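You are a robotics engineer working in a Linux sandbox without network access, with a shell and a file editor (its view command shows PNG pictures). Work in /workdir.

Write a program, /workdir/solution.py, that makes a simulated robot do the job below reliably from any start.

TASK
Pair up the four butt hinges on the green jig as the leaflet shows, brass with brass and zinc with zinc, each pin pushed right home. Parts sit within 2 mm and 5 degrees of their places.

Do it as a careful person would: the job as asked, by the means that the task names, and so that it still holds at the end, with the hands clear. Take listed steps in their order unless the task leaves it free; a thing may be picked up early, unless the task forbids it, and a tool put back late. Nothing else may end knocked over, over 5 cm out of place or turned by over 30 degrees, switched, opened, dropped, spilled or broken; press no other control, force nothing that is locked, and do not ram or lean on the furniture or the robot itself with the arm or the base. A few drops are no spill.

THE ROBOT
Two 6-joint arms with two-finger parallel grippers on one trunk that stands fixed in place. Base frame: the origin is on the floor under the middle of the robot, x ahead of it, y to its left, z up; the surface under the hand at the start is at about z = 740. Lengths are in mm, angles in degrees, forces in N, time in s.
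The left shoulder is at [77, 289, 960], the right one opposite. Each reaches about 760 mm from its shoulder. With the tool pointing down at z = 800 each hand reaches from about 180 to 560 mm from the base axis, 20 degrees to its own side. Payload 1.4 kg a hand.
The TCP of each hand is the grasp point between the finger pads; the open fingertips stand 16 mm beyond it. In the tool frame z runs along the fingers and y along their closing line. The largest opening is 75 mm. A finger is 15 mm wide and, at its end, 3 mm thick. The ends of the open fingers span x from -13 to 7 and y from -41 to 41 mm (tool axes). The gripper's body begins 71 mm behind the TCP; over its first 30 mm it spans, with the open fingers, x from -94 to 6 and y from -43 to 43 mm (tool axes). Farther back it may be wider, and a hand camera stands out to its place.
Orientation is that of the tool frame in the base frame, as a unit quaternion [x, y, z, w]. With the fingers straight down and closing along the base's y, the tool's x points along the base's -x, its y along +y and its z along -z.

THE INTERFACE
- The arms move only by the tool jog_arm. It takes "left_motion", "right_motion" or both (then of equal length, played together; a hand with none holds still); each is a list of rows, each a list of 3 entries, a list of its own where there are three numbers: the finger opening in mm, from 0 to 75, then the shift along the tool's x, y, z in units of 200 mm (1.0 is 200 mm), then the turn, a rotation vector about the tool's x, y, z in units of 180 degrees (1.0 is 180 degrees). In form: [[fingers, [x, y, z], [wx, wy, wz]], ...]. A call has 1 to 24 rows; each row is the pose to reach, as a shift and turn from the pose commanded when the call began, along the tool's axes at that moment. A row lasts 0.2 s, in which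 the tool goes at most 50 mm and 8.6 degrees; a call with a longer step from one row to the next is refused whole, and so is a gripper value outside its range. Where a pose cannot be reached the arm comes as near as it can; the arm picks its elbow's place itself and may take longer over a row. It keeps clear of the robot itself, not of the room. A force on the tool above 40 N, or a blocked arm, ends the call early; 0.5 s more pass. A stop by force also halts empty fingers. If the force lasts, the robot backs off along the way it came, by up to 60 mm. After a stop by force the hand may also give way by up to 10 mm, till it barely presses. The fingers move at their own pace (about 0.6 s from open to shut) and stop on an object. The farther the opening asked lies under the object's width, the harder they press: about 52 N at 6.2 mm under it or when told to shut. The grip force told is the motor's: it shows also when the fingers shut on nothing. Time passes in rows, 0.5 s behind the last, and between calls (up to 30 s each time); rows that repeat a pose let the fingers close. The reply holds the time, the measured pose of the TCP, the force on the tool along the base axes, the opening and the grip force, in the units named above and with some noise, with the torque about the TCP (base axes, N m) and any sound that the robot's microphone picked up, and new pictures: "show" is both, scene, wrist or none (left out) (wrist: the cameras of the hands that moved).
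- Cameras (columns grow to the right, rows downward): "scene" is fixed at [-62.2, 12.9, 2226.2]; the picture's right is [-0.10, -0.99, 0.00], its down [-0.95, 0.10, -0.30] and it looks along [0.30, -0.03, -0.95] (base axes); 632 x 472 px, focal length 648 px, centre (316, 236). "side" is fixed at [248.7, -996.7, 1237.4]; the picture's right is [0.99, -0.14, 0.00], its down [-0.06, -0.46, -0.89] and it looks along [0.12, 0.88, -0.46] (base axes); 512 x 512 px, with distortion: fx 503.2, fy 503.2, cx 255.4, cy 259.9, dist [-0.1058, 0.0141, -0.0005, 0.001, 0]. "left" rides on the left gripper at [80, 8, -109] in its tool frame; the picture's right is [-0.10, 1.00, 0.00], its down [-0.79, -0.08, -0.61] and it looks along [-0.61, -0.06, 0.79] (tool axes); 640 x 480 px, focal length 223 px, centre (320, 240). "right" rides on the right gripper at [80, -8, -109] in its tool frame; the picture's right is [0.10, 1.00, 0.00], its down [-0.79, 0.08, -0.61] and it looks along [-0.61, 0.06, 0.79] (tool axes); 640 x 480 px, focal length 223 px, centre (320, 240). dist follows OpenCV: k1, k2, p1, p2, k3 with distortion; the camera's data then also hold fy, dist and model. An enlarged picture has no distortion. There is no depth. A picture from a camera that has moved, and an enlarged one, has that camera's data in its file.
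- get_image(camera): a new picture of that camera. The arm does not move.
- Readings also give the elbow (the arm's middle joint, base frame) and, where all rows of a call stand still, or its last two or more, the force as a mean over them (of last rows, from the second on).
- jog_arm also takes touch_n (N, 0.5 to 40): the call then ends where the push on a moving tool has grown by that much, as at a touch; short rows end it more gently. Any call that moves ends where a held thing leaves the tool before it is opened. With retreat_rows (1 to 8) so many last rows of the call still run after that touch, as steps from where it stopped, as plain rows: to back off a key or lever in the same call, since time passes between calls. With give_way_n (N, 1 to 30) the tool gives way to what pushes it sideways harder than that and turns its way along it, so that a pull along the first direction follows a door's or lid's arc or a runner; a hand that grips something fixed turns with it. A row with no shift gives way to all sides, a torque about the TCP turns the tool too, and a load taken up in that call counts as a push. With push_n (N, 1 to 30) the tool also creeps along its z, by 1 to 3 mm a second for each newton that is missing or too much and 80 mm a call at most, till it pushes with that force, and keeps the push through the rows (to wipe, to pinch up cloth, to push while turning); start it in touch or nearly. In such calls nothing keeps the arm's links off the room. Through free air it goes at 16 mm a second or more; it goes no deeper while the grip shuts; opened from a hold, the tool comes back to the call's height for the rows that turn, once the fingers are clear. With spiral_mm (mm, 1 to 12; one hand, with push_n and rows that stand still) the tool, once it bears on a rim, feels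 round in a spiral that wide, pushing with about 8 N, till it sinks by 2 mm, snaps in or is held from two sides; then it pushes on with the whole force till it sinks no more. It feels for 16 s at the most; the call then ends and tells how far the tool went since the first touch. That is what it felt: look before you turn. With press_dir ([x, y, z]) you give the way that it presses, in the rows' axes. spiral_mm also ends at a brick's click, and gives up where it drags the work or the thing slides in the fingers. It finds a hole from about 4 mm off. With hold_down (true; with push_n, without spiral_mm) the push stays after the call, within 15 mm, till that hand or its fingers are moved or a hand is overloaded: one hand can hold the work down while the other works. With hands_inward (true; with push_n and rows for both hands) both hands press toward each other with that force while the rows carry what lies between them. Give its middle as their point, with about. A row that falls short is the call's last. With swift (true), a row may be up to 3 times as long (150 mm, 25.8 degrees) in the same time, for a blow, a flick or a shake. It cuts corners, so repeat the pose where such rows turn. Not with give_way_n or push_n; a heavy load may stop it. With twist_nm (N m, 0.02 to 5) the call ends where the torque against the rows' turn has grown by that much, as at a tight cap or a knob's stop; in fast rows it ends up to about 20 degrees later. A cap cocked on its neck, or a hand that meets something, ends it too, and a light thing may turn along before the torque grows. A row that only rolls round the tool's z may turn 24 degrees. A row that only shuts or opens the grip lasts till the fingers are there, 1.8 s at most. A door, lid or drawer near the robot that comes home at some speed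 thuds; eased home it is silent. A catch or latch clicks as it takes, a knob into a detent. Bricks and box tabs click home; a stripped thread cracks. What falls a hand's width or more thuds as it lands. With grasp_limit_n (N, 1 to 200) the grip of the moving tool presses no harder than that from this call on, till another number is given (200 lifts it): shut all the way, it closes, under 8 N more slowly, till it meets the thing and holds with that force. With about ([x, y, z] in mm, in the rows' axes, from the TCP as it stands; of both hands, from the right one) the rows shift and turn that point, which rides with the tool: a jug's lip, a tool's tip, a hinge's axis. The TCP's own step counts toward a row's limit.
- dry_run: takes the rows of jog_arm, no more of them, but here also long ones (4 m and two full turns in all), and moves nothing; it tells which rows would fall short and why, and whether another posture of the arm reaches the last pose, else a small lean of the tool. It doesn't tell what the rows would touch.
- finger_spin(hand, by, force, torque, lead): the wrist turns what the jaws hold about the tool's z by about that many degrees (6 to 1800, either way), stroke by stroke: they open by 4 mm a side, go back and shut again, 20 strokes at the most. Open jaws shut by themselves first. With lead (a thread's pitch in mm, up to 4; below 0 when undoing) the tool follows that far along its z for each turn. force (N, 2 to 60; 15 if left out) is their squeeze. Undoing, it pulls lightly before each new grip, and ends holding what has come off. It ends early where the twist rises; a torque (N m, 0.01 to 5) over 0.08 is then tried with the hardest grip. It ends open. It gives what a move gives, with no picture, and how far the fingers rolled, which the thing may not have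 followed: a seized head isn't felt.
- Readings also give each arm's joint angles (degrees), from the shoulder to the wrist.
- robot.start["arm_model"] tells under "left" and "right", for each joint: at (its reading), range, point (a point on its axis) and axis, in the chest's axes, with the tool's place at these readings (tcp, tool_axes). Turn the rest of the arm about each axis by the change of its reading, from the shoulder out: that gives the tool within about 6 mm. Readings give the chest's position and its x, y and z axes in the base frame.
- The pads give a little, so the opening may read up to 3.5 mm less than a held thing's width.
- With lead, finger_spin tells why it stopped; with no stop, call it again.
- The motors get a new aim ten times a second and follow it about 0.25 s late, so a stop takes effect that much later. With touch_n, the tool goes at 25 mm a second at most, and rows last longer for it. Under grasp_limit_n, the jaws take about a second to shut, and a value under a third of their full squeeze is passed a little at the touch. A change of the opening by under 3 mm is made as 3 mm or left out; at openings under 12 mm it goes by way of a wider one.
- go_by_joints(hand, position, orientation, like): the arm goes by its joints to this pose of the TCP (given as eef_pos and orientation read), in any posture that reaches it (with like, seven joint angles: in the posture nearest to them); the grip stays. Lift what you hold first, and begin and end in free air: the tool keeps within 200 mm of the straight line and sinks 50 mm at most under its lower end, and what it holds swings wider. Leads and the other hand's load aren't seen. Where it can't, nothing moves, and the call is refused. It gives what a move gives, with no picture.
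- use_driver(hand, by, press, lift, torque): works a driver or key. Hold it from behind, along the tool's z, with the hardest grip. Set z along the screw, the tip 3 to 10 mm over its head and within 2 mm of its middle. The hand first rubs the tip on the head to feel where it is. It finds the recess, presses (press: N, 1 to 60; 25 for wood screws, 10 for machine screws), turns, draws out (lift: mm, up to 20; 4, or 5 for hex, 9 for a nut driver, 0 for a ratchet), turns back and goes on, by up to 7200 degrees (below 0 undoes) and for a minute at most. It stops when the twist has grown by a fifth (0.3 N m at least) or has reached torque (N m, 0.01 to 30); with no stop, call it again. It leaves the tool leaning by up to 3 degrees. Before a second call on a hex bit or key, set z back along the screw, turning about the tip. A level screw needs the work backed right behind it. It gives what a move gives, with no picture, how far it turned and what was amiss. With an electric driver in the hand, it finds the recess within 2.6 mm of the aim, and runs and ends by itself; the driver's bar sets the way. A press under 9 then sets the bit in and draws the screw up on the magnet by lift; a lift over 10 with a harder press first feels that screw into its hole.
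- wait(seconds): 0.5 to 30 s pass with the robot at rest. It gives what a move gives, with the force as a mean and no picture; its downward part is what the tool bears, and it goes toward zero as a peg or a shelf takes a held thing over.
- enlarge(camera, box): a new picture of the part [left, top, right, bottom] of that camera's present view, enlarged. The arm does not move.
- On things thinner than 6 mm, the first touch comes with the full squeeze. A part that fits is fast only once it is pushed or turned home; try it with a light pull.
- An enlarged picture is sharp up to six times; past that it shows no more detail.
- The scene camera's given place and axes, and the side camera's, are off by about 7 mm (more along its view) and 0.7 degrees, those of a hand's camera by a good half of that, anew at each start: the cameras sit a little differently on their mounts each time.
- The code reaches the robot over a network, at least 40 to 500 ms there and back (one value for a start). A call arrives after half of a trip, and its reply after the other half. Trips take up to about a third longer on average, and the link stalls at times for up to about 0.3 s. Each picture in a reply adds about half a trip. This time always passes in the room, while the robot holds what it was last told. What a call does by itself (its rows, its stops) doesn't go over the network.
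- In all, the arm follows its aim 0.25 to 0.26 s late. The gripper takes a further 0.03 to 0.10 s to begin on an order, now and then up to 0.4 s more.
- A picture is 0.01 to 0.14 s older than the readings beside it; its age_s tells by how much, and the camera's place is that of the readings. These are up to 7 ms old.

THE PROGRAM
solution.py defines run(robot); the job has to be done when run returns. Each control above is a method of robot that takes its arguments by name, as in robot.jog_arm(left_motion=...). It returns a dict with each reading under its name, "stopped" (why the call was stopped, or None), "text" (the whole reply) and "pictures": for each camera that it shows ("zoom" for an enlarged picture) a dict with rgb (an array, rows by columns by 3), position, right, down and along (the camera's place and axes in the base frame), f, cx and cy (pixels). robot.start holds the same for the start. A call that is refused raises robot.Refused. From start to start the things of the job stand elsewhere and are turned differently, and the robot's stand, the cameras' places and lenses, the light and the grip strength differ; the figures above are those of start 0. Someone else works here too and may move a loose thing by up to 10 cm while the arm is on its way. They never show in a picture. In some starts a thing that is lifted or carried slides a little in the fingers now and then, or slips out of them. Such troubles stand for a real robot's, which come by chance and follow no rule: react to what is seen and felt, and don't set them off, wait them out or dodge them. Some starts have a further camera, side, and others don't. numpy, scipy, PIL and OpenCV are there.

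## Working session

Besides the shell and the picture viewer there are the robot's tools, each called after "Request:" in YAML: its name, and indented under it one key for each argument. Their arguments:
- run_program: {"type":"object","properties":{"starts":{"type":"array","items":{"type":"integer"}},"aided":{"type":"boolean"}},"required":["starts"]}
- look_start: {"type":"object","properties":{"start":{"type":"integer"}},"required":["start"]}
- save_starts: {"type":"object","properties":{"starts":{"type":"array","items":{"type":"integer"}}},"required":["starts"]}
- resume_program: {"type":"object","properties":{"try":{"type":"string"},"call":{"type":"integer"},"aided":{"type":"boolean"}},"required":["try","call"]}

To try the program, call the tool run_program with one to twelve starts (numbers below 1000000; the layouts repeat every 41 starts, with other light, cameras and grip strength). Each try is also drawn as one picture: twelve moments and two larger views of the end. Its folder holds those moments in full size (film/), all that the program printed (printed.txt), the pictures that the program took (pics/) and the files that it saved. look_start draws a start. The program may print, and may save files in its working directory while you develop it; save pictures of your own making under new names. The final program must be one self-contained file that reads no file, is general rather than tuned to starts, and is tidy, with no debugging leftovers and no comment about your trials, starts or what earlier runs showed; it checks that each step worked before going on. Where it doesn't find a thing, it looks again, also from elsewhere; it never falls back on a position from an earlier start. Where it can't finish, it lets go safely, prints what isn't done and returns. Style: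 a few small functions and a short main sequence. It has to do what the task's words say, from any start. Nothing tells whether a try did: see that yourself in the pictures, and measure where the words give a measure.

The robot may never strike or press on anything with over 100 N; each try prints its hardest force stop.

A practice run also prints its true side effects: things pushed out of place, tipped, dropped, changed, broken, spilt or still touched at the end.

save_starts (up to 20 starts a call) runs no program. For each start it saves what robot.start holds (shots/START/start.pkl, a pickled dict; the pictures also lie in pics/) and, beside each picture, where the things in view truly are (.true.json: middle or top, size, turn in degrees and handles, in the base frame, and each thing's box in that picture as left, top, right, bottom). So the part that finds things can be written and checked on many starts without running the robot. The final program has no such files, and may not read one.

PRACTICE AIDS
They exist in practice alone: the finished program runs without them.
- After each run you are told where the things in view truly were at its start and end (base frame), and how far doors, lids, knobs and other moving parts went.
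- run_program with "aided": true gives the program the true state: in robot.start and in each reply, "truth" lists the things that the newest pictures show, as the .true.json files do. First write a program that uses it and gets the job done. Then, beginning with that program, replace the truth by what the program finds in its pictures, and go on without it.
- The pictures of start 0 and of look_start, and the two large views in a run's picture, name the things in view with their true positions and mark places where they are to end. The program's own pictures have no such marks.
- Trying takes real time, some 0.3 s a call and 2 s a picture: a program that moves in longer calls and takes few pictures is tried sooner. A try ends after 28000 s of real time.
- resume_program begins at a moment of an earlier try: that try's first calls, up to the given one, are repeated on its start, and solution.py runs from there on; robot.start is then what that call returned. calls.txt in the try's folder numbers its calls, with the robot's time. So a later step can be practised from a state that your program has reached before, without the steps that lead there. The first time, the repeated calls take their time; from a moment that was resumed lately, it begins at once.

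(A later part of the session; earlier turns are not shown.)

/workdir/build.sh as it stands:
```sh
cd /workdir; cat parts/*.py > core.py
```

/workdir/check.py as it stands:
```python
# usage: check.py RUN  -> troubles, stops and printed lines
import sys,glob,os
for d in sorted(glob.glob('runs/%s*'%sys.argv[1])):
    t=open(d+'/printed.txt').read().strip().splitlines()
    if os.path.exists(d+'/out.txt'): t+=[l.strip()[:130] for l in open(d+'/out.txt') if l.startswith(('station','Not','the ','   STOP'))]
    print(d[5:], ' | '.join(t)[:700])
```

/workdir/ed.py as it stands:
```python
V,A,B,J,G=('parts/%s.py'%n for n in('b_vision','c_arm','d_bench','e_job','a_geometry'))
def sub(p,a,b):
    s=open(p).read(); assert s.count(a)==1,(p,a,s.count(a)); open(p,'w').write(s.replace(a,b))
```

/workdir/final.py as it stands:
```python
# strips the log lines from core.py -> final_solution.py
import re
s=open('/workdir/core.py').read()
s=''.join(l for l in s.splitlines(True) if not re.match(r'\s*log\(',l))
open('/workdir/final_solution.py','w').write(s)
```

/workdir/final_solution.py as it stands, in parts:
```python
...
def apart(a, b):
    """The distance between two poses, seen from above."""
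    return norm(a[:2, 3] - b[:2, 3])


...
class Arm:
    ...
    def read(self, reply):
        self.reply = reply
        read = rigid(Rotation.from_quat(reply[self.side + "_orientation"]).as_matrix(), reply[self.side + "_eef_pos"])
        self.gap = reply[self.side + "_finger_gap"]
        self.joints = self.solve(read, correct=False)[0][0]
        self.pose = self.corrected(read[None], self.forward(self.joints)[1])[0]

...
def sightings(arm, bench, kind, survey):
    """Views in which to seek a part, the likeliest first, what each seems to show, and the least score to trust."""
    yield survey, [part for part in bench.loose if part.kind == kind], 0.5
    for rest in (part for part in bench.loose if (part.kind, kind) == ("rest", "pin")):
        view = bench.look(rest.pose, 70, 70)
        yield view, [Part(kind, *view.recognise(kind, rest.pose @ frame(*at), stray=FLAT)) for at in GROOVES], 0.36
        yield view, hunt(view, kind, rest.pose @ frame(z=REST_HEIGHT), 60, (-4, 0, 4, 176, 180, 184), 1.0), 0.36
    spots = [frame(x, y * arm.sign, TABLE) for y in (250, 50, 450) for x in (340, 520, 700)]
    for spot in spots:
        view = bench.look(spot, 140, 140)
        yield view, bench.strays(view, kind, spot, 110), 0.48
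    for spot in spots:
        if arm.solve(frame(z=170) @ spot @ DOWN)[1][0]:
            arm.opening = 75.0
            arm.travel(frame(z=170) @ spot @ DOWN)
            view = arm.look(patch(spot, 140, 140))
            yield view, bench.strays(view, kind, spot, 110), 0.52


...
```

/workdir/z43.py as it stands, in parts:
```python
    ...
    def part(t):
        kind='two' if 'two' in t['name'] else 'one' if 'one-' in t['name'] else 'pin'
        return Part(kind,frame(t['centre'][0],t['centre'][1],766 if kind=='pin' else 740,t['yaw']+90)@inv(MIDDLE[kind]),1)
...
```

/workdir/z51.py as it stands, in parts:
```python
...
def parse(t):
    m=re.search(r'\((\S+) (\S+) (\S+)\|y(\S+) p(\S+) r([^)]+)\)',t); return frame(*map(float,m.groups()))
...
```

View /workdir/m.png

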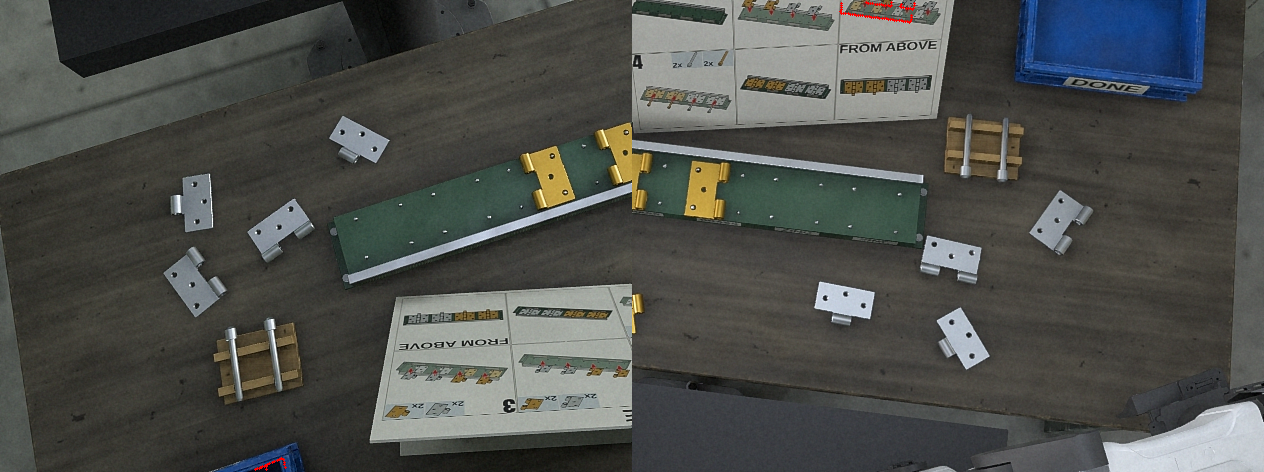

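```bash
cd /workdir; python3 - <<'E'
from ed import *
sub(J,'''    for rest in (part for part in bench.loose if (part.kind, kind) == ("rest", "pin")):
''','''    rests = [part for part in bench.loose if (part.kind, kind) == ("rest", "pin")]
    for rest in sorted(rests, key=lambda part: apart(part.pose, bench.jig)):
''')
E
sh build.sh; python3 final.py; python3 lint.py final_solution.py; cp final_solution.py keep/solution_037.py; cp stub.py solution.py; cat solution.py; df -h /workdir | tail -1
```

```text
undefined set()
import sys,pickle; sys.path.insert(0,'/workdir')
from dbg import *
def run(robot):
    robot=Spy(robot); core.run(robot); print('real',time.time()-STATE['t0'])
/dev/vda        252G   19G   63G  23% /
```

Request:
run_program:
  starts: [2054,2051,2061,2062,2063,2064,2065,2066,2067,2068,2069,2070]

```text
start 2054: the program ran to its end; ended at 813 s after 366 calls; force stops 0; side effects: none; picture: runs/037_start2054/film.png
truly, at the start (base frame, mm): brass two-knuckle leaf middle [395.0, 223.0, 747.0], turned -92.0 degrees; brass one-knuckle leaf middle [352.0, 16.0, 747.0], turned -95.0 degrees; brass hinge pin middle [603.0, 294.0, 766.0], turned -100.0 degrees; brass two-knuckle leaf middle [469.0, 319.0, 747.0], turned 166.0 degrees; brass one-knuckle leaf middle [307.0, 323.0, 747.0], turned -84.0 degrees; brass hinge pin middle [594.0, 245.0, 766.0], turned -100.0 degrees; zinc two-knuckle leaf middle [355.0, -212.0, 747.0], turned -82.0 degrees; zinc one-knuckle leaf middle [401.0, -396.0, 747.0], turned -141.0 degrees; zinc hinge pin middle [590.0, -363.0, 766.0], turned -98.0 degrees; zinc two-knuckle leaf middle [506.0, -532.0, 747.0], turned 178.0 degrees; zinc one-knuckle leaf middle [356.0, -536.0, 747.0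], turned -135.0 degrees; zinc hinge pin middle [583.0, -412.0, 766.0], turned -98.0 degrees; zinc pin rest middle [592.0, -388.0, 753.0], turned -98.0 degrees; brass pin rest middle [604.0, 268.0, 753.0], turned -100.0 degrees
truly, at the end (base frame, mm): brass two-knuckle leaf middle [485.0, 128.0, 777.0], turned -90.0 degrees; brass one-knuckle leaf middle [485.0, 90.0, 777.0], turned -90.0 degrees; brass hinge pin middle [477.0, 3.0, 777.0], turned -90.0 degrees; brass two-knuckle leaf middle [485.0, 22.0, 777.0], turned -90.0 degrees; brass one-knuckle leaf middle [485.0, -16.0, 777.0], turned -90.0 degrees; brass hinge pin middle [477.0, 109.0, 777.0], turned -89.0 degrees; zinc two-knuckle leaf middle [485.0, -84.0, 777.0], turned -89.0 degrees; zinc one-knuckle leaf middle [485.0, -122.0, 777.0], turned -90.0 degrees; zinc hinge pin middle [477.0, -103.0, 777.0], turned -89.0 degrees; zinc two-knuckle leaf middle [485.0, -190.0, 777.0], turned -89.0 degrees; zinc one-knuckle leaf middle [485.0, -228.0, 777.0], turned -90.0 degrees; zinc hinge pin middle [477.0, -209.0, 777.0], turned -90.0 degrees

start 2051: the program ran to its end; ended at 913 s after 392 calls; force stops 0; side effects: none; picture: runs/037_start2051/film.png
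truly, at the start (base frame, mm): brass two-knuckle leaf middle [327.0, 124.0, 747.0], turned -100.0 degrees; brass one-knuckle leaf middle [334.0, 300.0, 747.0], turned 114.0 degrees; brass hinge pin middle [557.0, 386.0, 766.0], turned -63.0 degrees; brass two-knuckle leaf middle [408.0, 469.0, 747.0], turned -79.0 degrees; brass one-knuckle leaf middle [293.0, 469.0, 747.0], turned 82.0 degrees; brass hinge pin middle [580.0, 342.0, 766.0], turned -63.0 degrees; zinc two-knuckle leaf middle [435.0, -255.0, 747.0], turned 166.0 degrees; zinc one-knuckle leaf middle [307.0, -151.0, 747.0], turned -71.0 degrees; zinc hinge pin middle [550.0, -271.0, 766.0], turned -91.0 degrees; zinc two-knuckle leaf middle [575.0, -417.0, 747.0], turned -86.0 degrees; zinc one-knuckle leaf middle [327.0, -367.0, 747.0], turned 26.0 degrees; zinc hinge pin middle [549.0, -321.0, 766.0], turned -91.0 degrees; zinc pin rest middle [555.0, -296.0, 753.0], turned -91.0 degrees; brass pin rest middle [573.0, 366.0, 753.0], turned -63.0 degrees
truly, at the end (base frame, mm): brass two-knuckle leaf middle [485.0, 228.0, 777.0], turned -90.0 degrees; brass one-knuckle leaf middle [485.0, 190.0, 777.0], turned -90.0 degrees; brass hinge pin middle [477.0, 103.0, 777.0], turned -90.0 degrees; brass two-knuckle leaf middle [485.0, 122.0, 777.0], turned -89.0 degrees; brass one-knuckle leaf middle [485.0, 84.0, 777.0], turned -90.0 degrees; brass hinge pin middle [477.0, 209.0, 777.0], turned -90.0 degrees; zinc two-knuckle leaf middle [485.0, 16.0, 777.0], turned -90.0 degrees; zinc one-knuckle leaf middle [485.0, -22.0, 777.0], turned -90.0 degrees; zinc hinge pin middle [477.0, -3.0, 777.0], turned -90.0 degrees; zinc two-knuckle leaf middle [485.0, -90.0, 777.0], turned -89.0 degrees; zinc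 one-knuckle leaf middle [485.0, -129.0, 777.0], turned -90.0 degrees; zinc hinge pin middle [477.0, -109.0, 777.0], turned -89.0 degrees

start 2061: the program ran to its end; ended at 888 s after 367 calls; force stops 0; side effects: none; picture: runs/037_start2061/film.png
truly, at the start (base frame, mm): brass two-knuckle leaf middle [450.0, 385.0, 747.0], turned -90.0 degrees; brass one-knuckle leaf middle [366.0, 253.0, 747.0], turned -40.0 degrees; brass hinge pin middle [555.0, 461.0, 766.0], turned -73.0 degrees; brass two-knuckle leaf middle [418.0, 483.0, 747.0], turned -23.0 degrees; brass one-knuckle leaf middle [303.0, 490.0, 747.0], turned 178.0 degrees; brass hinge pin middle [570.0, 413.0, 766.0], turned -73.0 degrees; zinc two-knuckle leaf middle [461.0, -198.0, 747.0], turned -96.0 degrees; zinc one-knuckle leaf middle [365.0, -184.0, 747.0], turned -4.0 degrees; zinc hinge pin middle [602.0, -98.0, 766.0], turned -115.0 degrees; zinc two-knuckle leaf middle [466.0, -339.0, 747.0], turned -100.0 degrees; zinc one-knuckle leaf middle [351.0, -326.0, 747.0], turned -2.0 degrees; zinc hinge pin middle [581.0, -143.0, 766.0], turned -115.0 degrees; brass pin rest middle [568.0, 439.0, 753.0], turned -73.0 degrees; butt hinge leaflet middle [763.0, 202.0, 873.0], turned -83.0 degrees
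truly, at the end (base frame, mm): brass two-knuckle leaf middle [485.0, 279.0, 777.0], turned -90.0 degrees; brass one-knuckle leaf middle [485.0, 240.0, 777.0], turned -90.0 degrees; brass hinge pin middle [477.0, 153.0, 777.0], turned -89.0 degrees; brass two-knuckle leaf middle [485.0, 173.0, 777.0], turned -89.0 degrees; brass one-knuckle leaf middle [485.0, 134.0, 777.0], turned -90.0 degrees; brass hinge pin middle [477.0, 259.0, 777.0], turned -90.0 degrees; zinc two-knuckle leaf middle [485.0, 67.0, 777.0], turned -89.0 degrees; zinc one-knuckle leaf middle [485.0, 28.0, 777.0], turned -90.0 degrees; zinc hinge pin middle [477.0, 47.0, 777.0], turned -90.0 degrees; zinc two-knuckle leaf middle [485.0, -39.0, 777.0], turned -90.0 degrees; zinc one-knuckle leaf middle [485.0, -78.0, 777.0], turned -90.0 degrees; zinc hinge pin middle [477.0, -59.0, 777.0], turned -90.0 degrees

start 2062: the program ran to its end; ended at 815 s after 396 calls; force stops 0; side effects: none; picture: runs/037_start2062/film.png
truly, at the start (base frame, mm): brass two-knuckle leaf middle [399.0, 228.0, 747.0], turned -7.0 degrees; brass one-knuckle leaf middle [286.0, 207.0, 747.0], turned 167.0 degrees; brass hinge pin middle [504.0, 278.0, 766.0], turned -101.0 degrees; brass two-knuckle leaf middle [433.0, 371.0, 747.0], turned -115.0 degrees; brass one-knuckle leaf middle [310.0, 319.0, 747.0], turned -25.0 degrees; brass hinge pin middle [495.0, 229.0, 766.0], turned -101.0 degrees; zinc two-knuckle leaf middle [423.0, -356.0, 747.0], turned -101.0 degrees; zinc one-knuckle leaf middle [287.0, -282.0, 747.0], turned -103.0 degrees; zinc hinge pin middle [613.0, -263.0, 766.0], turned -91.0 degrees; zinc two-knuckle leaf middle [526.0, -445.0, 747.0], turned -178.0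 degrees; zinc one-knuckle leaf middle [437.0, -526.0, 747.0], turned 48.0 degrees; zinc hinge pin middle [612.0, -313.0, 766.0], turned -91.0 degrees; brass pin rest middle [505.0, 253.0, 753.0], turned -101.0 degrees
truly, at the end (base frame, mm): brass two-knuckle leaf middle [435.0, 129.0, 777.0], turned -90.0 degrees; brass one-knuckle leaf middle [435.0, 90.0, 777.0], turned -90.0 degrees; brass hinge pin middle [427.0, 3.0, 777.0], turned -90.0 degrees; brass two-knuckle leaf middle [435.0, 23.0, 777.0], turned -89.0 degrees; brass one-knuckle leaf middle [435.0, -16.0, 777.0], turned -90.0 degrees; brass hinge pin middle [427.0, 109.0, 777.0], turned -89.0 degrees; zinc two-knuckle leaf middle [435.0, -83.0, 777.0], turned -89.0 degrees; zinc one-knuckle leaf middle [435.0, -122.0, 777.0], turned -90.0 degrees; zinc hinge pin middle [427.0, -103.0, 777.0], turned -90.0 degrees; zinc two-knuckle leaf middle [435.0, -189.0, 777.0], turned -89.0 degrees; zinc one-knuckle leaf middle [435.0, -228.0, 777.0], turned -90.0 degrees; zinc hinge pin middle [427.0, -209.0, 777.0], turned -89.0 degrees

start 2063: the program ran to its end; ended at 924 s after 388 calls; force stops 0; side effects: none; picture: runs/037_start2063/film.png
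truly, at the start (base frame, mm): brass two-knuckle leaf middle [395.0, 163.0, 747.0], turned -166.0 degrees; brass one-knuckle leaf middle [328.0, 56.0, 747.0], turned 151.0 degrees; brass hinge pin middle [562.0, 248.0, 766.0], turned -102.0 degrees; brass two-knuckle leaf middle [435.0, 296.0, 747.0], turned 108.0 degrees; brass one-knuckle leaf middle [313.0, 352.0, 747.0], turned -134.0 degrees; brass hinge pin middle [552.0, 199.0, 766.0], turned -102.0 degrees; zinc two-knuckle leaf middle [479.0, -379.0, 747.0], turned -107.0 degrees; zinc one-knuckle leaf middle [342.0, -192.0, 747.0], turned 113.0 degrees; zinc hinge pin middle [650.0, -268.0, 766.0], turned -82.0 degrees; zinc two-knuckle leaf middle [605.0, -502.0, 747.0], turned 121.0 degrees; zinc one-knuckle leaf middle [386.0, -537.0, 747.0], turned -27.0 degrees; zinc hinge pin middle [657.0, -317.0, 766.0], turned -82.0 degrees; brass pin rest middle [562.0, 222.0, 753.0], turned -102.0 degrees
truly, at the end (base frame, mm): brass two-knuckle leaf middle [485.0, 78.0, 777.0], turned -90.0 degrees; brass one-knuckle leaf middle [485.0, 40.0, 777.0], turned -90.0 degrees; brass hinge pin middle [477.0, -47.0, 777.0], turned -89.0 degrees; brass two-knuckle leaf middle [485.0, -28.0, 777.0], turned -89.0 degrees; brass one-knuckle leaf middle [485.0, -66.0, 777.0], turned -90.0 degrees; brass hinge pin middle [477.0, 59.0, 777.0], turned -89.0 degrees; zinc two-knuckle leaf middle [485.0, -134.0, 777.0], turned -89.0 degrees; zinc one-knuckle leaf middle [485.0, -172.0, 777.0], turned -90.0 degrees; zinc hinge pin middle [477.0, -153.0, 777.0], turned -89.0 degrees; zinc two-knuckle leaf middle [485.0, -240.0, 777.0], turned -89.0 degrees; zinc one-knuckle leaf middle [485.0, -278.0, 777.0], turned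 -90.0 degrees; zinc hinge pin middle [477.0, -259.0, 777.0], turned -89.0 degrees

start 2064: the program ran to its end; ended at 752 s after 375 calls; force stops 0; side effects: none; picture: runs/037_start2064/film.png
truly, at the start (base frame, mm): brass two-knuckle leaf middle [426.0, 173.0, 747.0], turned -88.0 degrees; brass one-knuckle leaf middle [283.0, -6.0, 747.0], turned -167.0 degrees; brass hinge pin middle [573.0, 252.0, 766.0], turned -84.0 degrees; brass two-knuckle leaf middle [450.0, 320.0, 747.0], turned -24.0 degrees; brass one-knuckle leaf middle [287.0, 231.0, 747.0], turned 140.0 degrees; brass hinge pin middle [579.0, 202.0, 766.0], turned -84.0 degrees; zinc two-knuckle leaf middle [405.0, -399.0, 747.0], turned -87.0 degrees; zinc one-knuckle leaf middle [314.0, -225.0, 747.0], turned 78.0 degrees; zinc hinge pin middle [523.0, -415.0, 766.0], turned -71.0 degrees; zinc two-knuckle leaf middle [437.0, -600.0, 747.0], turned -116.0 degrees; zinc one-knuckle leaf middle [281.0, -433.0, 747.0], turned -128.0 degrees; zinc hinge pin middle [540.0, -462.0, 766.0], turned -71.0 degrees; zinc pin rest middle [537.0, -437.0, 753.0], turned -71.0 degrees; brass pin rest middle [581.0, 227.0, 753.0], turned -84.0 degrees; butt hinge leaflet middle [685.0, -121.0, 873.0], turned -74.0 degrees
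truly, at the end (base frame, mm): brass two-knuckle leaf middle [435.0, 78.0, 777.0], turned -89.0 degrees; brass one-knuckle leaf middle [435.0, 40.0, 777.0], turned -90.0 degrees; brass hinge pin middle [427.0, -47.0, 777.0], turned -90.0 degrees; brass two-knuckle leaf middle [435.0, -28.0, 777.0], turned -89.0 degrees; brass one-knuckle leaf middle [435.0, -66.0, 777.0], turned -90.0 degrees; brass hinge pin middle [427.0, 59.0, 777.0], turned -90.0 degrees; zinc two-knuckle leaf middle [435.0, -134.0, 777.0], turned -89.0 degrees; zinc one-knuckle leaf middle [435.0, -172.0, 777.0], turned -90.0 degrees; zinc hinge pin middle [427.0, -153.0, 777.0], turned -90.0 degrees; zinc two-knuckle leaf middle [435.0, -240.0, 777.0], turned -89.0 degrees; zinc one-knuckle leaf middle [435.0, -279.0, 777.0], turned -90.0 degrees; zinc hinge pin middle [427.0, -259.0, 777.0], turned -89.0 degrees; zinc pin rest middle [536.0, -436.0, 753.0], turned -71.0 degrees

start 2065: the program ran to its end; ended at 905 s after 443 calls; force stops 0; side effects: none; picture: runs/037_start2065/film.png
truly, at the start (base frame, mm): brass two-knuckle leaf middle [368.0, 165.0, 747.0], turned 173.0 degrees; brass one-knuckle leaf middle [252.0, 182.0, 747.0], turned -40.0 degrees; brass hinge pin middle [539.0, 253.0, 766.0], turned -87.0 degrees; brass two-knuckle leaf middle [452.0, 363.0, 747.0], turned 1.0 degrees; brass one-knuckle leaf middle [305.0, 308.0, 747.0], turned 75.0 degrees; brass hinge pin middle [541.0, 203.0, 766.0], turned -87.0 degrees; zinc two-knuckle leaf middle [391.0, -408.0, 747.0], turned -82.0 degrees; zinc one-knuckle leaf middle [282.0, -322.0, 747.0], turned 11.0 degrees; zinc hinge pin middle [590.0, -324.0, 766.0], turned -89.0 degrees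; zinc two-knuckle leaf middle [446.0, -570.0, 747.0], turned 62.0 degrees; zinc one-knuckle leaf middle [321.0, -565.0, 747.0], turned -159.0 degrees; zinc hinge pin middle [591.0, -374.0, 766.0], turned -89.0 degrees; brass pin rest middle [545.0, 228.0, 753.0], turned -87.0 degrees; zinc pin rest middle [596.0, -348.0, 753.0], turned -89.0 degrees
truly, at the end (base frame, mm): brass two-knuckle leaf middle [435.0, 79.0, 777.0], turned -89.0 degrees; brass one-knuckle leaf middle [435.0, 40.0, 777.0], turned -90.0 degrees; brass hinge pin middle [427.0, -47.0, 777.0], turned -90.0 degrees; brass two-knuckle leaf middle [435.0, -27.0, 777.0], turned -89.0 degrees; brass one-knuckle leaf middle [435.0, -66.0, 777.0], turned -90.0 degrees; brass hinge pin middle [427.0, 59.0, 777.0], turned -89.0 degrees; zinc two-knuckle leaf middle [435.0, -133.0, 777.0], turned -90.0 degrees; zinc one-knuckle leaf middle [435.0, -172.0, 777.0], turned -90.0 degrees; zinc hinge pin middle [427.0, -153.0, 777.0], turned -90.0 degrees; zinc two-knuckle leaf middle [435.0, -239.0, 777.0], turned -89.0 degrees; zinc one-knuckle leaf middle [435.0, -278.0, 777.0], turned -90.0 degrees; zinc hinge pin middle [427.0, -259.0, 777.0], turned -89.0 degrees

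start 2066: the program ran to its end; ended at 814 s after 394 calls; force stops 0; side effects: none; picture: runs/037_start2066/film.png
truly, at the start (base frame, mm): brass two-knuckle leaf middle [520.0, 274.0, 747.0], turned -148.0 degrees; brass one-knuckle leaf middle [314.0, 54.0, 747.0], turned -53.0 degrees; brass hinge pin middle [596.0, 168.0, 766.0], turned -64.0 degrees; brass two-knuckle leaf middle [332.0, 420.0, 747.0], turned -121.0 degrees; brass one-knuckle leaf middle [342.0, 242.0, 747.0], turned -95.0 degrees; brass hinge pin middle [618.0, 123.0, 766.0], turned -64.0 degrees; zinc two-knuckle leaf middle [477.0, -332.0, 747.0], turned 59.0 degrees; zinc one-knuckle leaf middle [328.0, -254.0, 747.0], turned -105.0 degrees; zinc hinge pin middle [618.0, -356.0, 766.0], turned -85.0 degrees; zinc two-knuckle leaf middle [485.0, -473.0, 747.0], turned -112.0 degrees; zinc one-knuckle leaf middle [316.0, -365.0, 747.0], turned -125.0 degrees; zinc hinge pin middle [622.0, -405.0, 766.0], turned -85.0 degrees; zinc pin rest middle [625.0, -380.0, 753.0], turned -85.0 degrees
truly, at the end (base frame, mm): brass two-knuckle leaf middle [485.0, 128.0, 777.0], turned -89.0 degrees; brass one-knuckle leaf middle [485.0, 90.0, 777.0], turned -90.0 degrees; brass hinge pin middle [477.0, 3.0, 777.0], turned -89.0 degrees; brass two-knuckle leaf middle [485.0, 22.0, 777.0], turned -89.0 degrees; brass one-knuckle leaf middle [485.0, -16.0, 777.0], turned -90.0 degrees; brass hinge pin middle [477.0, 109.0, 777.0], turned -89.0 degrees; zinc two-knuckle leaf middle [485.0, -83.0, 777.0], turned -90.0 degrees; zinc one-knuckle leaf middle [485.0, -122.0, 777.0], turned -90.0 degrees; zinc hinge pin middle [477.0, -103.0, 777.0], turned -90.0 degrees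; zinc two-knuckle leaf middle [485.0, -190.0, 777.0], turned -90.0 degrees; zinc one-knuckle leaf middle [485.0, -228.0, 777.0], turned -90.0 degrees; zinc hinge pin middle [477.0, -209.0, 777.0], turned -90.0 degrees

start 2067: the program ran to its end; ended at 809 s after 392 calls; force stops 0; side effects: none; picture: runs/037_start2067/film.png
truly, at the start (base frame, mm): brass two-knuckle leaf middle [402.0, 275.0, 747.0], turned -115.0 degrees; brass one-knuckle leaf middle [280.0, 180.0, 747.0], turned 67.0 degrees; brass hinge pin middle [535.0, 319.0, 766.0], turned -97.0 degrees; brass two-knuckle leaf middle [460.0, 437.0, 747.0], turned 11.0 degrees; brass one-knuckle leaf middle [341.0, 444.0, 747.0], turned -15.0 degrees; brass hinge pin middle [529.0, 269.0, 766.0], turned -97.0 degrees; zinc two-knuckle leaf middle [405.0, -329.0, 747.0], turned -89.0 degrees; zinc one-knuckle leaf middle [286.0, -351.0, 747.0], turned 160.0 degrees; zinc hinge pin middle [506.0, -371.0, 766.0], turned -94.0 degrees; zinc two-knuckle leaf middle [382.0, -455.0, 747.0], turned -86.0 degrees; zinc one-knuckle leaf middle [276.0, -510.0, 747.0], turned -114.0 degrees; zinc hinge pin middle [503.0, -421.0, 766.0], turned -94.0 degrees; brass pin rest middle [537.0, 293.0, 753.0], turned -97.0 degrees; zinc pin rest middle [510.0, -397.0, 753.0], turned -94.0 degrees; butt hinge leaflet middle [701.0, -135.0, 873.0], turned -81.0 degrees
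truly, at the end (base frame, mm): brass two-knuckle leaf middle [435.0, 129.0, 777.0], turned -89.0 degrees; brass one-knuckle leaf middle [435.0, 90.0, 777.0], turned -90.0 degrees; brass hinge pin middle [427.0, 3.0, 777.0], turned -89.0 degrees; brass two-knuckle leaf middle [435.0, 23.0, 777.0], turned -89.0 degrees; brass one-knuckle leaf middle [435.0, -16.0, 777.0], turned -90.0 degrees; brass hinge pin middle [427.0, 109.0, 777.0], turned -89.0 degrees; zinc two-knuckle leaf middle [435.0, -83.0, 777.0], turned -90.0 degrees; zinc one-knuckle leaf middle [435.0, -122.0, 777.0], turned -90.0 degrees; zinc hinge pin middle [427.0, -103.0, 777.0], turned -90.0 degrees; zinc two-knuckle leaf middle [435.0, -189.0, 777.0], turned -89.0 degrees; zinc one-knuckle leaf middle [435.0, -228.0, 777.0], turned -90.0 degrees; zinc hinge pin middle [427.0, -209.0, 777.0], turned -89.0 degrees; zinc pin rest middle [510.0, -397.0, 753.0], turned -94.0 degrees

start 2068: the program ran to its end; ended at 947 s after 452 calls; force stops 0; side effects: none; picture: runs/037_start2068/film.png
truly, at the start (base frame, mm): brass two-knuckle leaf middle [390.0, 228.0, 747.0], turned -78.0 degrees; brass one-knuckle leaf middle [424.0, 415.0, 747.0], turned -74.0 degrees; brass hinge pin middle [652.0, 354.0, 766.0], turned -84.0 degrees; brass two-knuckle leaf middle [532.0, 392.0, 747.0], turned -114.0 degrees; brass one-knuckle leaf middle [468.0, 554.0, 747.0], turned 112.0 degrees; brass hinge pin middle [657.0, 304.0, 766.0], turned -84.0 degrees; zinc two-knuckle leaf middle [508.0, -216.0, 747.0], turned 161.0 degrees; zinc one-knuckle leaf middle [389.0, -113.0, 747.0], turned -103.0 degrees; zinc hinge pin middle [674.0, -167.0, 766.0], turned -109.0 degrees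; zinc two-knuckle leaf middle [492.0, -350.0, 747.0], turned 115.0 degrees; zinc one-knuckle leaf middle [380.0, -299.0, 747.0], turned -60.0 degrees; zinc hinge pin middle [657.0, -214.0, 766.0], turned -109.0 degrees; zinc pin rest middle [671.0, -192.0, 753.0], turned -109.0 degrees
truly, at the end (base frame, mm): brass two-knuckle leaf middle [535.0, 278.0, 777.0], turned -90.0 degrees; brass one-knuckle leaf middle [535.0, 240.0, 777.0], turned -90.0 degrees; brass hinge pin middle [527.0, 153.0, 777.0], turned -89.0 degrees; brass two-knuckle leaf middle [535.0, 172.0, 777.0], turned -90.0 degrees; brass one-knuckle leaf middle [535.0, 134.0, 777.0], turned -90.0 degrees; brass hinge pin middle [527.0, 259.0, 777.0], turned -89.0 degrees; zinc two-knuckle leaf middle [535.0, 66.0, 777.0], turned -89.0 degrees; zinc one-knuckle leaf middle [535.0, 27.0, 777.0], turned -90.0 degrees; zinc hinge pin middle [527.0, 47.0, 777.0], turned -90.0 degrees; zinc two-knuckle leaf middle [535.0, -40.0, 777.0], turned -89.0 degrees; zinc one-knuckle leaf middle [535.0, -78.0, 777.0], turned -90.0 degrees; zinc hinge pin middle [527.0, -59.0, 777.0], turned -89.0 degrees

start 2069: the program ran to its end; ended at 1026 s after 447 calls; force stops 0; side effects: none; picture: runs/037_start2069/film.png
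truly, at the start (base frame, mm): brass two-knuckle leaf middle [379.0, 364.0, 747.0], turned -87.0 degrees; brass one-knuckle leaf middle [279.0, 277.0, 747.0], turned -61.0 degrees; brass hinge pin middle [554.0, 373.0, 766.0], turned -81.0 degrees; brass two-knuckle leaf middle [421.0, 527.0, 747.0], turned 125.0 degrees; brass one-knuckle leaf middle [281.0, 395.0, 747.0], turned -85.0 degrees; brass hinge pin middle [561.0, 324.0, 766.0], turned -81.0 degrees; zinc two-knuckle leaf middle [420.0, -258.0, 747.0], turned -37.0 degrees; zinc one-knuckle leaf middle [303.0, -171.0, 747.0], turned -161.0 degrees; zinc hinge pin middle [586.0, -205.0, 766.0], turned -93.0 degrees; zinc two-knuckle leaf middle [395.0, -396.0, 747.0], turned -119.0 degrees; zinc one-knuckle leaf middle [267.0, -336.0, 747.0], turned 89.0 degrees; zinc hinge pin middle [584.0, -255.0, 766.0], turned -93.0 degrees; brass pin rest middle [563.0, 349.0, 753.0], turned -81.0 degrees; zinc pin rest middle [590.0, -230.0, 753.0], turned -93.0 degrees
truly, at the end (base frame, mm): brass two-knuckle leaf middle [435.0, 228.0, 777.0], turned -89.0 degrees; brass one-knuckle leaf middle [435.0, 190.0, 777.0], turned -90.0 degrees; brass hinge pin middle [427.0, 103.0, 777.0], turned -90.0 degrees; brass two-knuckle leaf middle [435.0, 122.0, 777.0], turned -89.0 degrees; brass one-knuckle leaf middle [435.0, 84.0, 777.0], turned -90.0 degrees; brass hinge pin middle [427.0, 209.0, 777.0], turned -90.0 degrees; zinc two-knuckle leaf middle [435.0, 17.0, 777.0], turned -90.0 degrees; zinc one-knuckle leaf middle [435.0, -22.0, 777.0], turned -90.0 degrees; zinc hinge pin middle [427.0, -3.0, 777.0], turned -90.0 degrees; zinc two-knuckle leaf middle [435.0, -90.0, 777.0], turned -90.0 degrees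; zinc one-knuckle leaf middle [435.0, -128.0, 777.0], turned -90.0 degrees; zinc hinge pin middle [427.0, -109.0, 777.0], turned -90.0 degrees

start 2070: the program ran to its end; ended at 1121 s after 504 calls; force stops 0; side effects: none; picture: runs/037_start2070/film.png
truly, at the start (base frame, mm): brass two-knuckle leaf middle [470.0, 411.0, 747.0], turned -30.0 degrees; brass one-knuckle leaf middle [349.0, 194.0, 747.0], turned -172.0 degrees; brass hinge pin middle [588.0, 477.0, 766.0], turned -104.0 degrees; brass two-knuckle leaf middle [506.0, 571.0, 747.0], turned 43.0 degrees; brass one-knuckle leaf middle [369.0, 522.0, 747.0], turned -31.0 degrees; brass hinge pin middle [575.0, 429.0, 766.0], turned -104.0 degrees; zinc two-knuckle leaf middle [412.0, -96.0, 747.0], turned 2.0 degrees; zinc one-knuckle leaf middle [312.0, -24.0, 747.0], turned 82.0 degrees; zinc hinge pin middle [609.0, -233.0, 766.0], turned -74.0 degrees; zinc two-knuckle leaf middle [431.0, -223.0, 747.0], turned 99.0 degrees; zinc one-knuckle leaf middle [291.0, -266.0, 747.0], turned -65.0 degrees; zinc hinge pin middle [623.0, -281.0, 766.0], turned -74.0 degrees; brass pin rest middle [587.0, 452.0, 753.0], turned -104.0 degrees; zinc pin rest middle [622.0, -256.0, 753.0], turned -74.0 degrees
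truly, at the end (base frame, mm): brass two-knuckle leaf middle [485.0, 278.0, 777.0], turned -90.0 degrees; brass one-knuckle leaf middle [485.0, 240.0, 777.0], turned -90.0 degrees; brass hinge pin middle [477.0, 153.0, 777.0], turned -90.0 degrees; brass two-knuckle leaf middle [485.0, 172.0, 777.0], turned -89.0 degrees; brass one-knuckle leaf middle [485.0, 134.0, 777.0], turned -90.0 degrees; brass hinge pin middle [477.0, 259.0, 777.0], turned -90.0 degrees; zinc two-knuckle leaf middle [485.0, 66.0, 777.0], turned -89.0 degrees; zinc one-knuckle leaf middle [485.0, 28.0, 777.0], turned -90.0 degrees; zinc hinge pin middle [477.0, 47.0, 777.0], turned -89.0 degrees; zinc two-knuckle leaf middle [485.0, -40.0, 777.0], turned -89.0 degrees; zinc one-knuckle leaf middle [485.0, -79.0, 777.0], turned -90.0 degrees; zinc hinge pin middle [477.0, -59.0, 777.0], turned -89.0 degrees
```

```bash
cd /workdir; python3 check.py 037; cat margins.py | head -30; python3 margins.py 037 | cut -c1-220
```

```text
037_start2051 
037_start2054 
037_start2061 station 2, brass two-knuckle leaf: it is not where it was
037_start2062 station 1, brass two-knuckle leaf: it is not where it was
037_start2063 
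037_start2064 
037_start2065 
037_start2066 
037_start2067 STOP stopped in row 8 (right hand): the held thing left the tool; the commanded pose is now the measured one | station 4, zinc two-knuckle leaf: it is not in the fingers
037_start2068 STOP stopped in row 8 (right hand): the held thing left the tool; the commanded pose is now the measured one | station 3, zinc one-knuckle leaf: it is not in the fingers
037_start2069 station 1, brass two-knuckle leaf: it is not where it was
037_start2070 STOP stopped in row 8 (left hand): the held thing left the tool; the commanded pose is now the measured one | station 1, brass two-knuckle leaf: it is not in the fingers | STOP stopped in row 7 (right hand): the held thing left the tool; the commanded pose is now the measured one | station 3, zinc two-knuckle leaf: it is not in the fingers | station 4, zinc one-knuckle leaf: it does not lie flat on its pegs
import glob,re,sys,numpy as np
from collections import defaultdict
S=defaultdict(list); looks=defaultdict(list)
for f in sorted(glob.glob('runs/0[2-9][0-9]_*/out.txt')):
    if f[5:8]<sys.argv[1]: continue
    kind=''; n=0
    for l in open(f):
        w=l.split()
        if len(w)<5: continue
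        if w[2]=='=====':
            kind=w[3]; looks[kind].append([0,f[5:-8]+':'+w[4]])
        if w[2] in('fingers','jig','locate','held','home','inspect','mate'):
            S[w[2],kind].append((float(re.search(r'\) (\d\.\d+)',l).group(1)),f[5:-8]+w[3][:4]))
        if w[2]=='home': looks[kind][-1][0]+=1
        if w[2]=='survey':
            for k,sc in re.findall(r'\[(\w+) \([^)]*\) (\S+)\]',l): S['survey',k].append((float(sc),f[5:-8]+w[3]))
for k,v in S.items():
    v.sort(); print(k,len(v),[v[int(q*len(v))][0] for q in(.02,.1,.5)],' '.join('%.2f:%s'%(a,b.replace('_start','/')) for a,b in v[:3]))
for k,v in looks.items():
    v.sort(reverse=True); print(k,'looks median',v[len(v)//2][0],v[:5])
('fingers', '') 24 [0.72, 0.77, 0.81] 0.72:037/2066#3 0.77:037/2051#3 0.77:037/2062#1
('jig', '') 24 [0.64, 0.66, 0.7] 0.64:037/2063#4 0.65:037/2067#2 0.66:037/2069#2
('survey', 'one') 182 [0.71, 0.72, 0.77] 0.70:037/2067#46 0.71:037/2061#47 0.71:037/2065#61
('survey', 'rest') 152 [0.73, 0.74, 0.79] 0.68:037/2069#40 0.72:037/2063#5 0.73:037/2051#141
('survey', 'two') 82 [0.58, 0.62, 0.7] 0.57:037/2065#31 0.58:037/2063#35 0.58:037/2063#48
('locate', 'two') 123 [0.32, 0.74, 0.8] 0.16:037/2061#20 0.16:037/2069#7 0.32:037/2062#7
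('held', 'two') 233 [0.68, 0.7, 0.78] 0.65:037/2061#39 0.66:037/2068#50 0.67:037/2069#47
('home', 'two') 215 [0.56, 0.64, 0.71] 0.54:037/2068#51 0.56:037/2061#44 0.56:037/2068#45
('inspect', 'two') 48 [0.69, 0.7, 0.74] 0.69:037/2061#17 0.69:037/2062#33 0.70:037/2061#33
('locate', 'one') 124 [0.71, 0.75, 0.82] 0.70:037/2063#100 0.70:037/2070#194 0.71:037/2065#64
('held', 'one') 437 [0.66, 0.69, 0.8] 0.58:037/2068#146 0.64:037/2061#109 0.64:037/2063#93
('home', 'one') 413 [0.59, 0.64, 0.68] 0.54:037/2068#147 0.55:037/2061#110 0.56:037/2068#143
('mate', 'one') 239 [0.67, 0.72, 0.75] 0.65:037/2068(-0. 0.65:037/2068(-0. 0.66:037/2068(-0.
('inspect', 'one') 49 [0.64, 0.65, 0.68] 0.64:037/2065#154 0.65:037/2061#97 0.65:037/2063#134
('locate', 'pin') 96 [0.71, 0.74, 0.81] 0.69:037/2061#151 0.71:037/2061#152 0.72:037/2061#168
('held', 'pin') 222 [0.65, 0.7, 0.77] 0.63:037/2061#194 0.63:037/2067#197 0.64:037/2061#188
('home', 'pin') 319 [0.49, 0.53, 0.6] 0.47:037/2063#176 0.48:037/2063#174 0.48:037/2063#198
('inspect', 'pin') 49 [0.43, 0.48, 0.57] 0.43:037/2061#147 0.43:037/2063#200 0.45:037/2061#181
two looks median 4 [[7, '037_start2070:1'], [7, '037_start2064:0'], [6, '037_start2068:2'], [6, '037_start2054:1'], [6, '037_start2051:2']]
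one looks median 6 [[31, '037_start2065:1'], [17, '037_start2069:0'], [16, '037_start2070:3'], [14, '037_start2066:2'], [14, '037_start2062:2']]
pin looks median 6 [[11, '037_start2066:3'], [9, '037_start2069:1'], [8, '037_start2068:2'], [8, '037_start2064:2'], [7, '037_start2070:3']]
```

```bash
cd /workdir; sh build.sh; python3 final.py; python3 lint.py final_solution.py; cmp final_solution.py keep/solution_037.py && cp final_solution.py solution.py; wc -l solution.py; grep -n "log(\|open(\|pickle\|truth\|imwrite\|sleep" solution.py; echo ---; grep -n "print(" solution.py; echo ---; grep -n "#" solution.py | cut -c1-150; awk 'length>120' solution.py | wc -l; python3 - <<'E'
import ast,re
src=open('solution.py').read(); t=ast.parse(src)
names=[n.name for n in ast.walk(t) if isinstance(n,(ast.FunctionDef,ast.ClassDef))]+[x.id for n in t.body if isinstance(n,ast.Assign) for x in n.targets if isinstance(x,ast.Name)]
print('unused',[n for n in names if len(re.findall(r'\b'+n+r'\b',src))<2])
E
```

```text
undefined set()
1144 solution.py
---
1016:    print(f"Not done: the pin of station {number + 1} is in its bore, but not right home")
1104:            print(f"station {number + 1}, {METALS[number]} {NAMES[kind]}: {trouble}")
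1125:            print(trouble)
1135:        print("Not done: no hinge is paired up")
1144:            print(f"Not done: the {METALS[number]} {NAMES[kind]} of station {number + 1}")
---
21:TABLE = 740.0            # height of the bench
25:HALF_LENGTH = 38.0       # of a leaf
26:PLATE = 2.8              # thickness of a leaf
27:KNUCKLE = 7.2            # radius of a knuckle, and height of the hinge's axis
28:PIN_LENGTH = 75.0        # from the shoulder to the tip
30:REST_HEIGHT = 26.0       # of a pin's axis on its rest
31:FINGERTIP = 16.0         # how far the fingers stand beyond the TCP
33:GROOVES = [(-35.2, 25, REST_HEIGHT), (-35.2, -25, REST_HEIGHT)]      # where a rest holds its pins
45:FAULTS = (Trouble, ValueError, cv2.error)      # what a new try may cure, also a fit that breaks down
48:# ---------------------------------------------------------------- poses
87:# ---------------------------------------------------------------- shapes
249:# ---------------------------------------------------------------- seeing
251:LOOSE = (10, 10, 10, 5, 5, 5)        # how far a fit may stray from its guess: mm along, degrees about x, y, z
259:NEAR = (4, 3, 2, 1.5, 1, 0.8, 0.8)   # how far off, in mm, a fit seeks its edges, round by round
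373:            ends = ends[:, norm(ends[0], axis=1) < 260]         # a grazing view casts endless shadows
437:# ---------------------------------------------------------------- moving
439:JOINTS = [0, 1, 3, 4, 5, 6]                                   # the readings that belong to real joints
440:STIFFNESS = np.array([80, 80, 80, 15, 10, 10]) * 1000.0       # N mm per radian
441:FRICTION = np.radians([0.33, 0.9, 0.5, 0.35, 0.45, 0.5])      # how far each joint's aim leads before it slips
443:DOWN = frame(pitch=180)                                       # fingers down, closing along y
463:        self.twist = np.zeros(3)        # how far the wrist's joints truly stand from their readings
617:# ---------------------------------------------------------------- the bench
620:LYING = {"two": frame(), "one": frame(), "pin": frame(z=7)}                            # on a flat top
621:HOME = {"two": frame(), "one": frame(), "pin": frame(-HALF_LENGTH, 0, KNUCKLE)}       # in a station's frame
632:        self.missed = []        # the tool's poses where the fingers have lately shut on nothing
735:# ---------------------------------------------------------------- planning a grasp
810:# ---------------------------------------------------------------- handling the parts
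812:# For each part: where it waits before its home, which point has to hit, and how far that may be off.
817:# How a leaf is lowered: to which height, with what force, jogged by which forces, and how near to its home.
849:    miss = (inv(arm.taken) @ pose @ hold)[:3, 3] * (1, 0, 1)        # sideways, the fingers centre the part
890:    if kind == "one" and not 2 < offset(home, arm.pose @ held)[2] < 15.5:      # while not bearing on its mate
960:    aside = np.array([-0.3 if kind == "one" else 0, 0, 0])      # aim short: soft joints yield outward
979:    aside = np.array([0, 0, 2.0])          # aim high: soft joints let the tip sag
1011:        held = held @ frame(apply(inv(held), (-7, 0, FINGERTIP))[0] + 4)      # fingers 4 mm short of the knuckle
0
unused ['run', '__add__']
```

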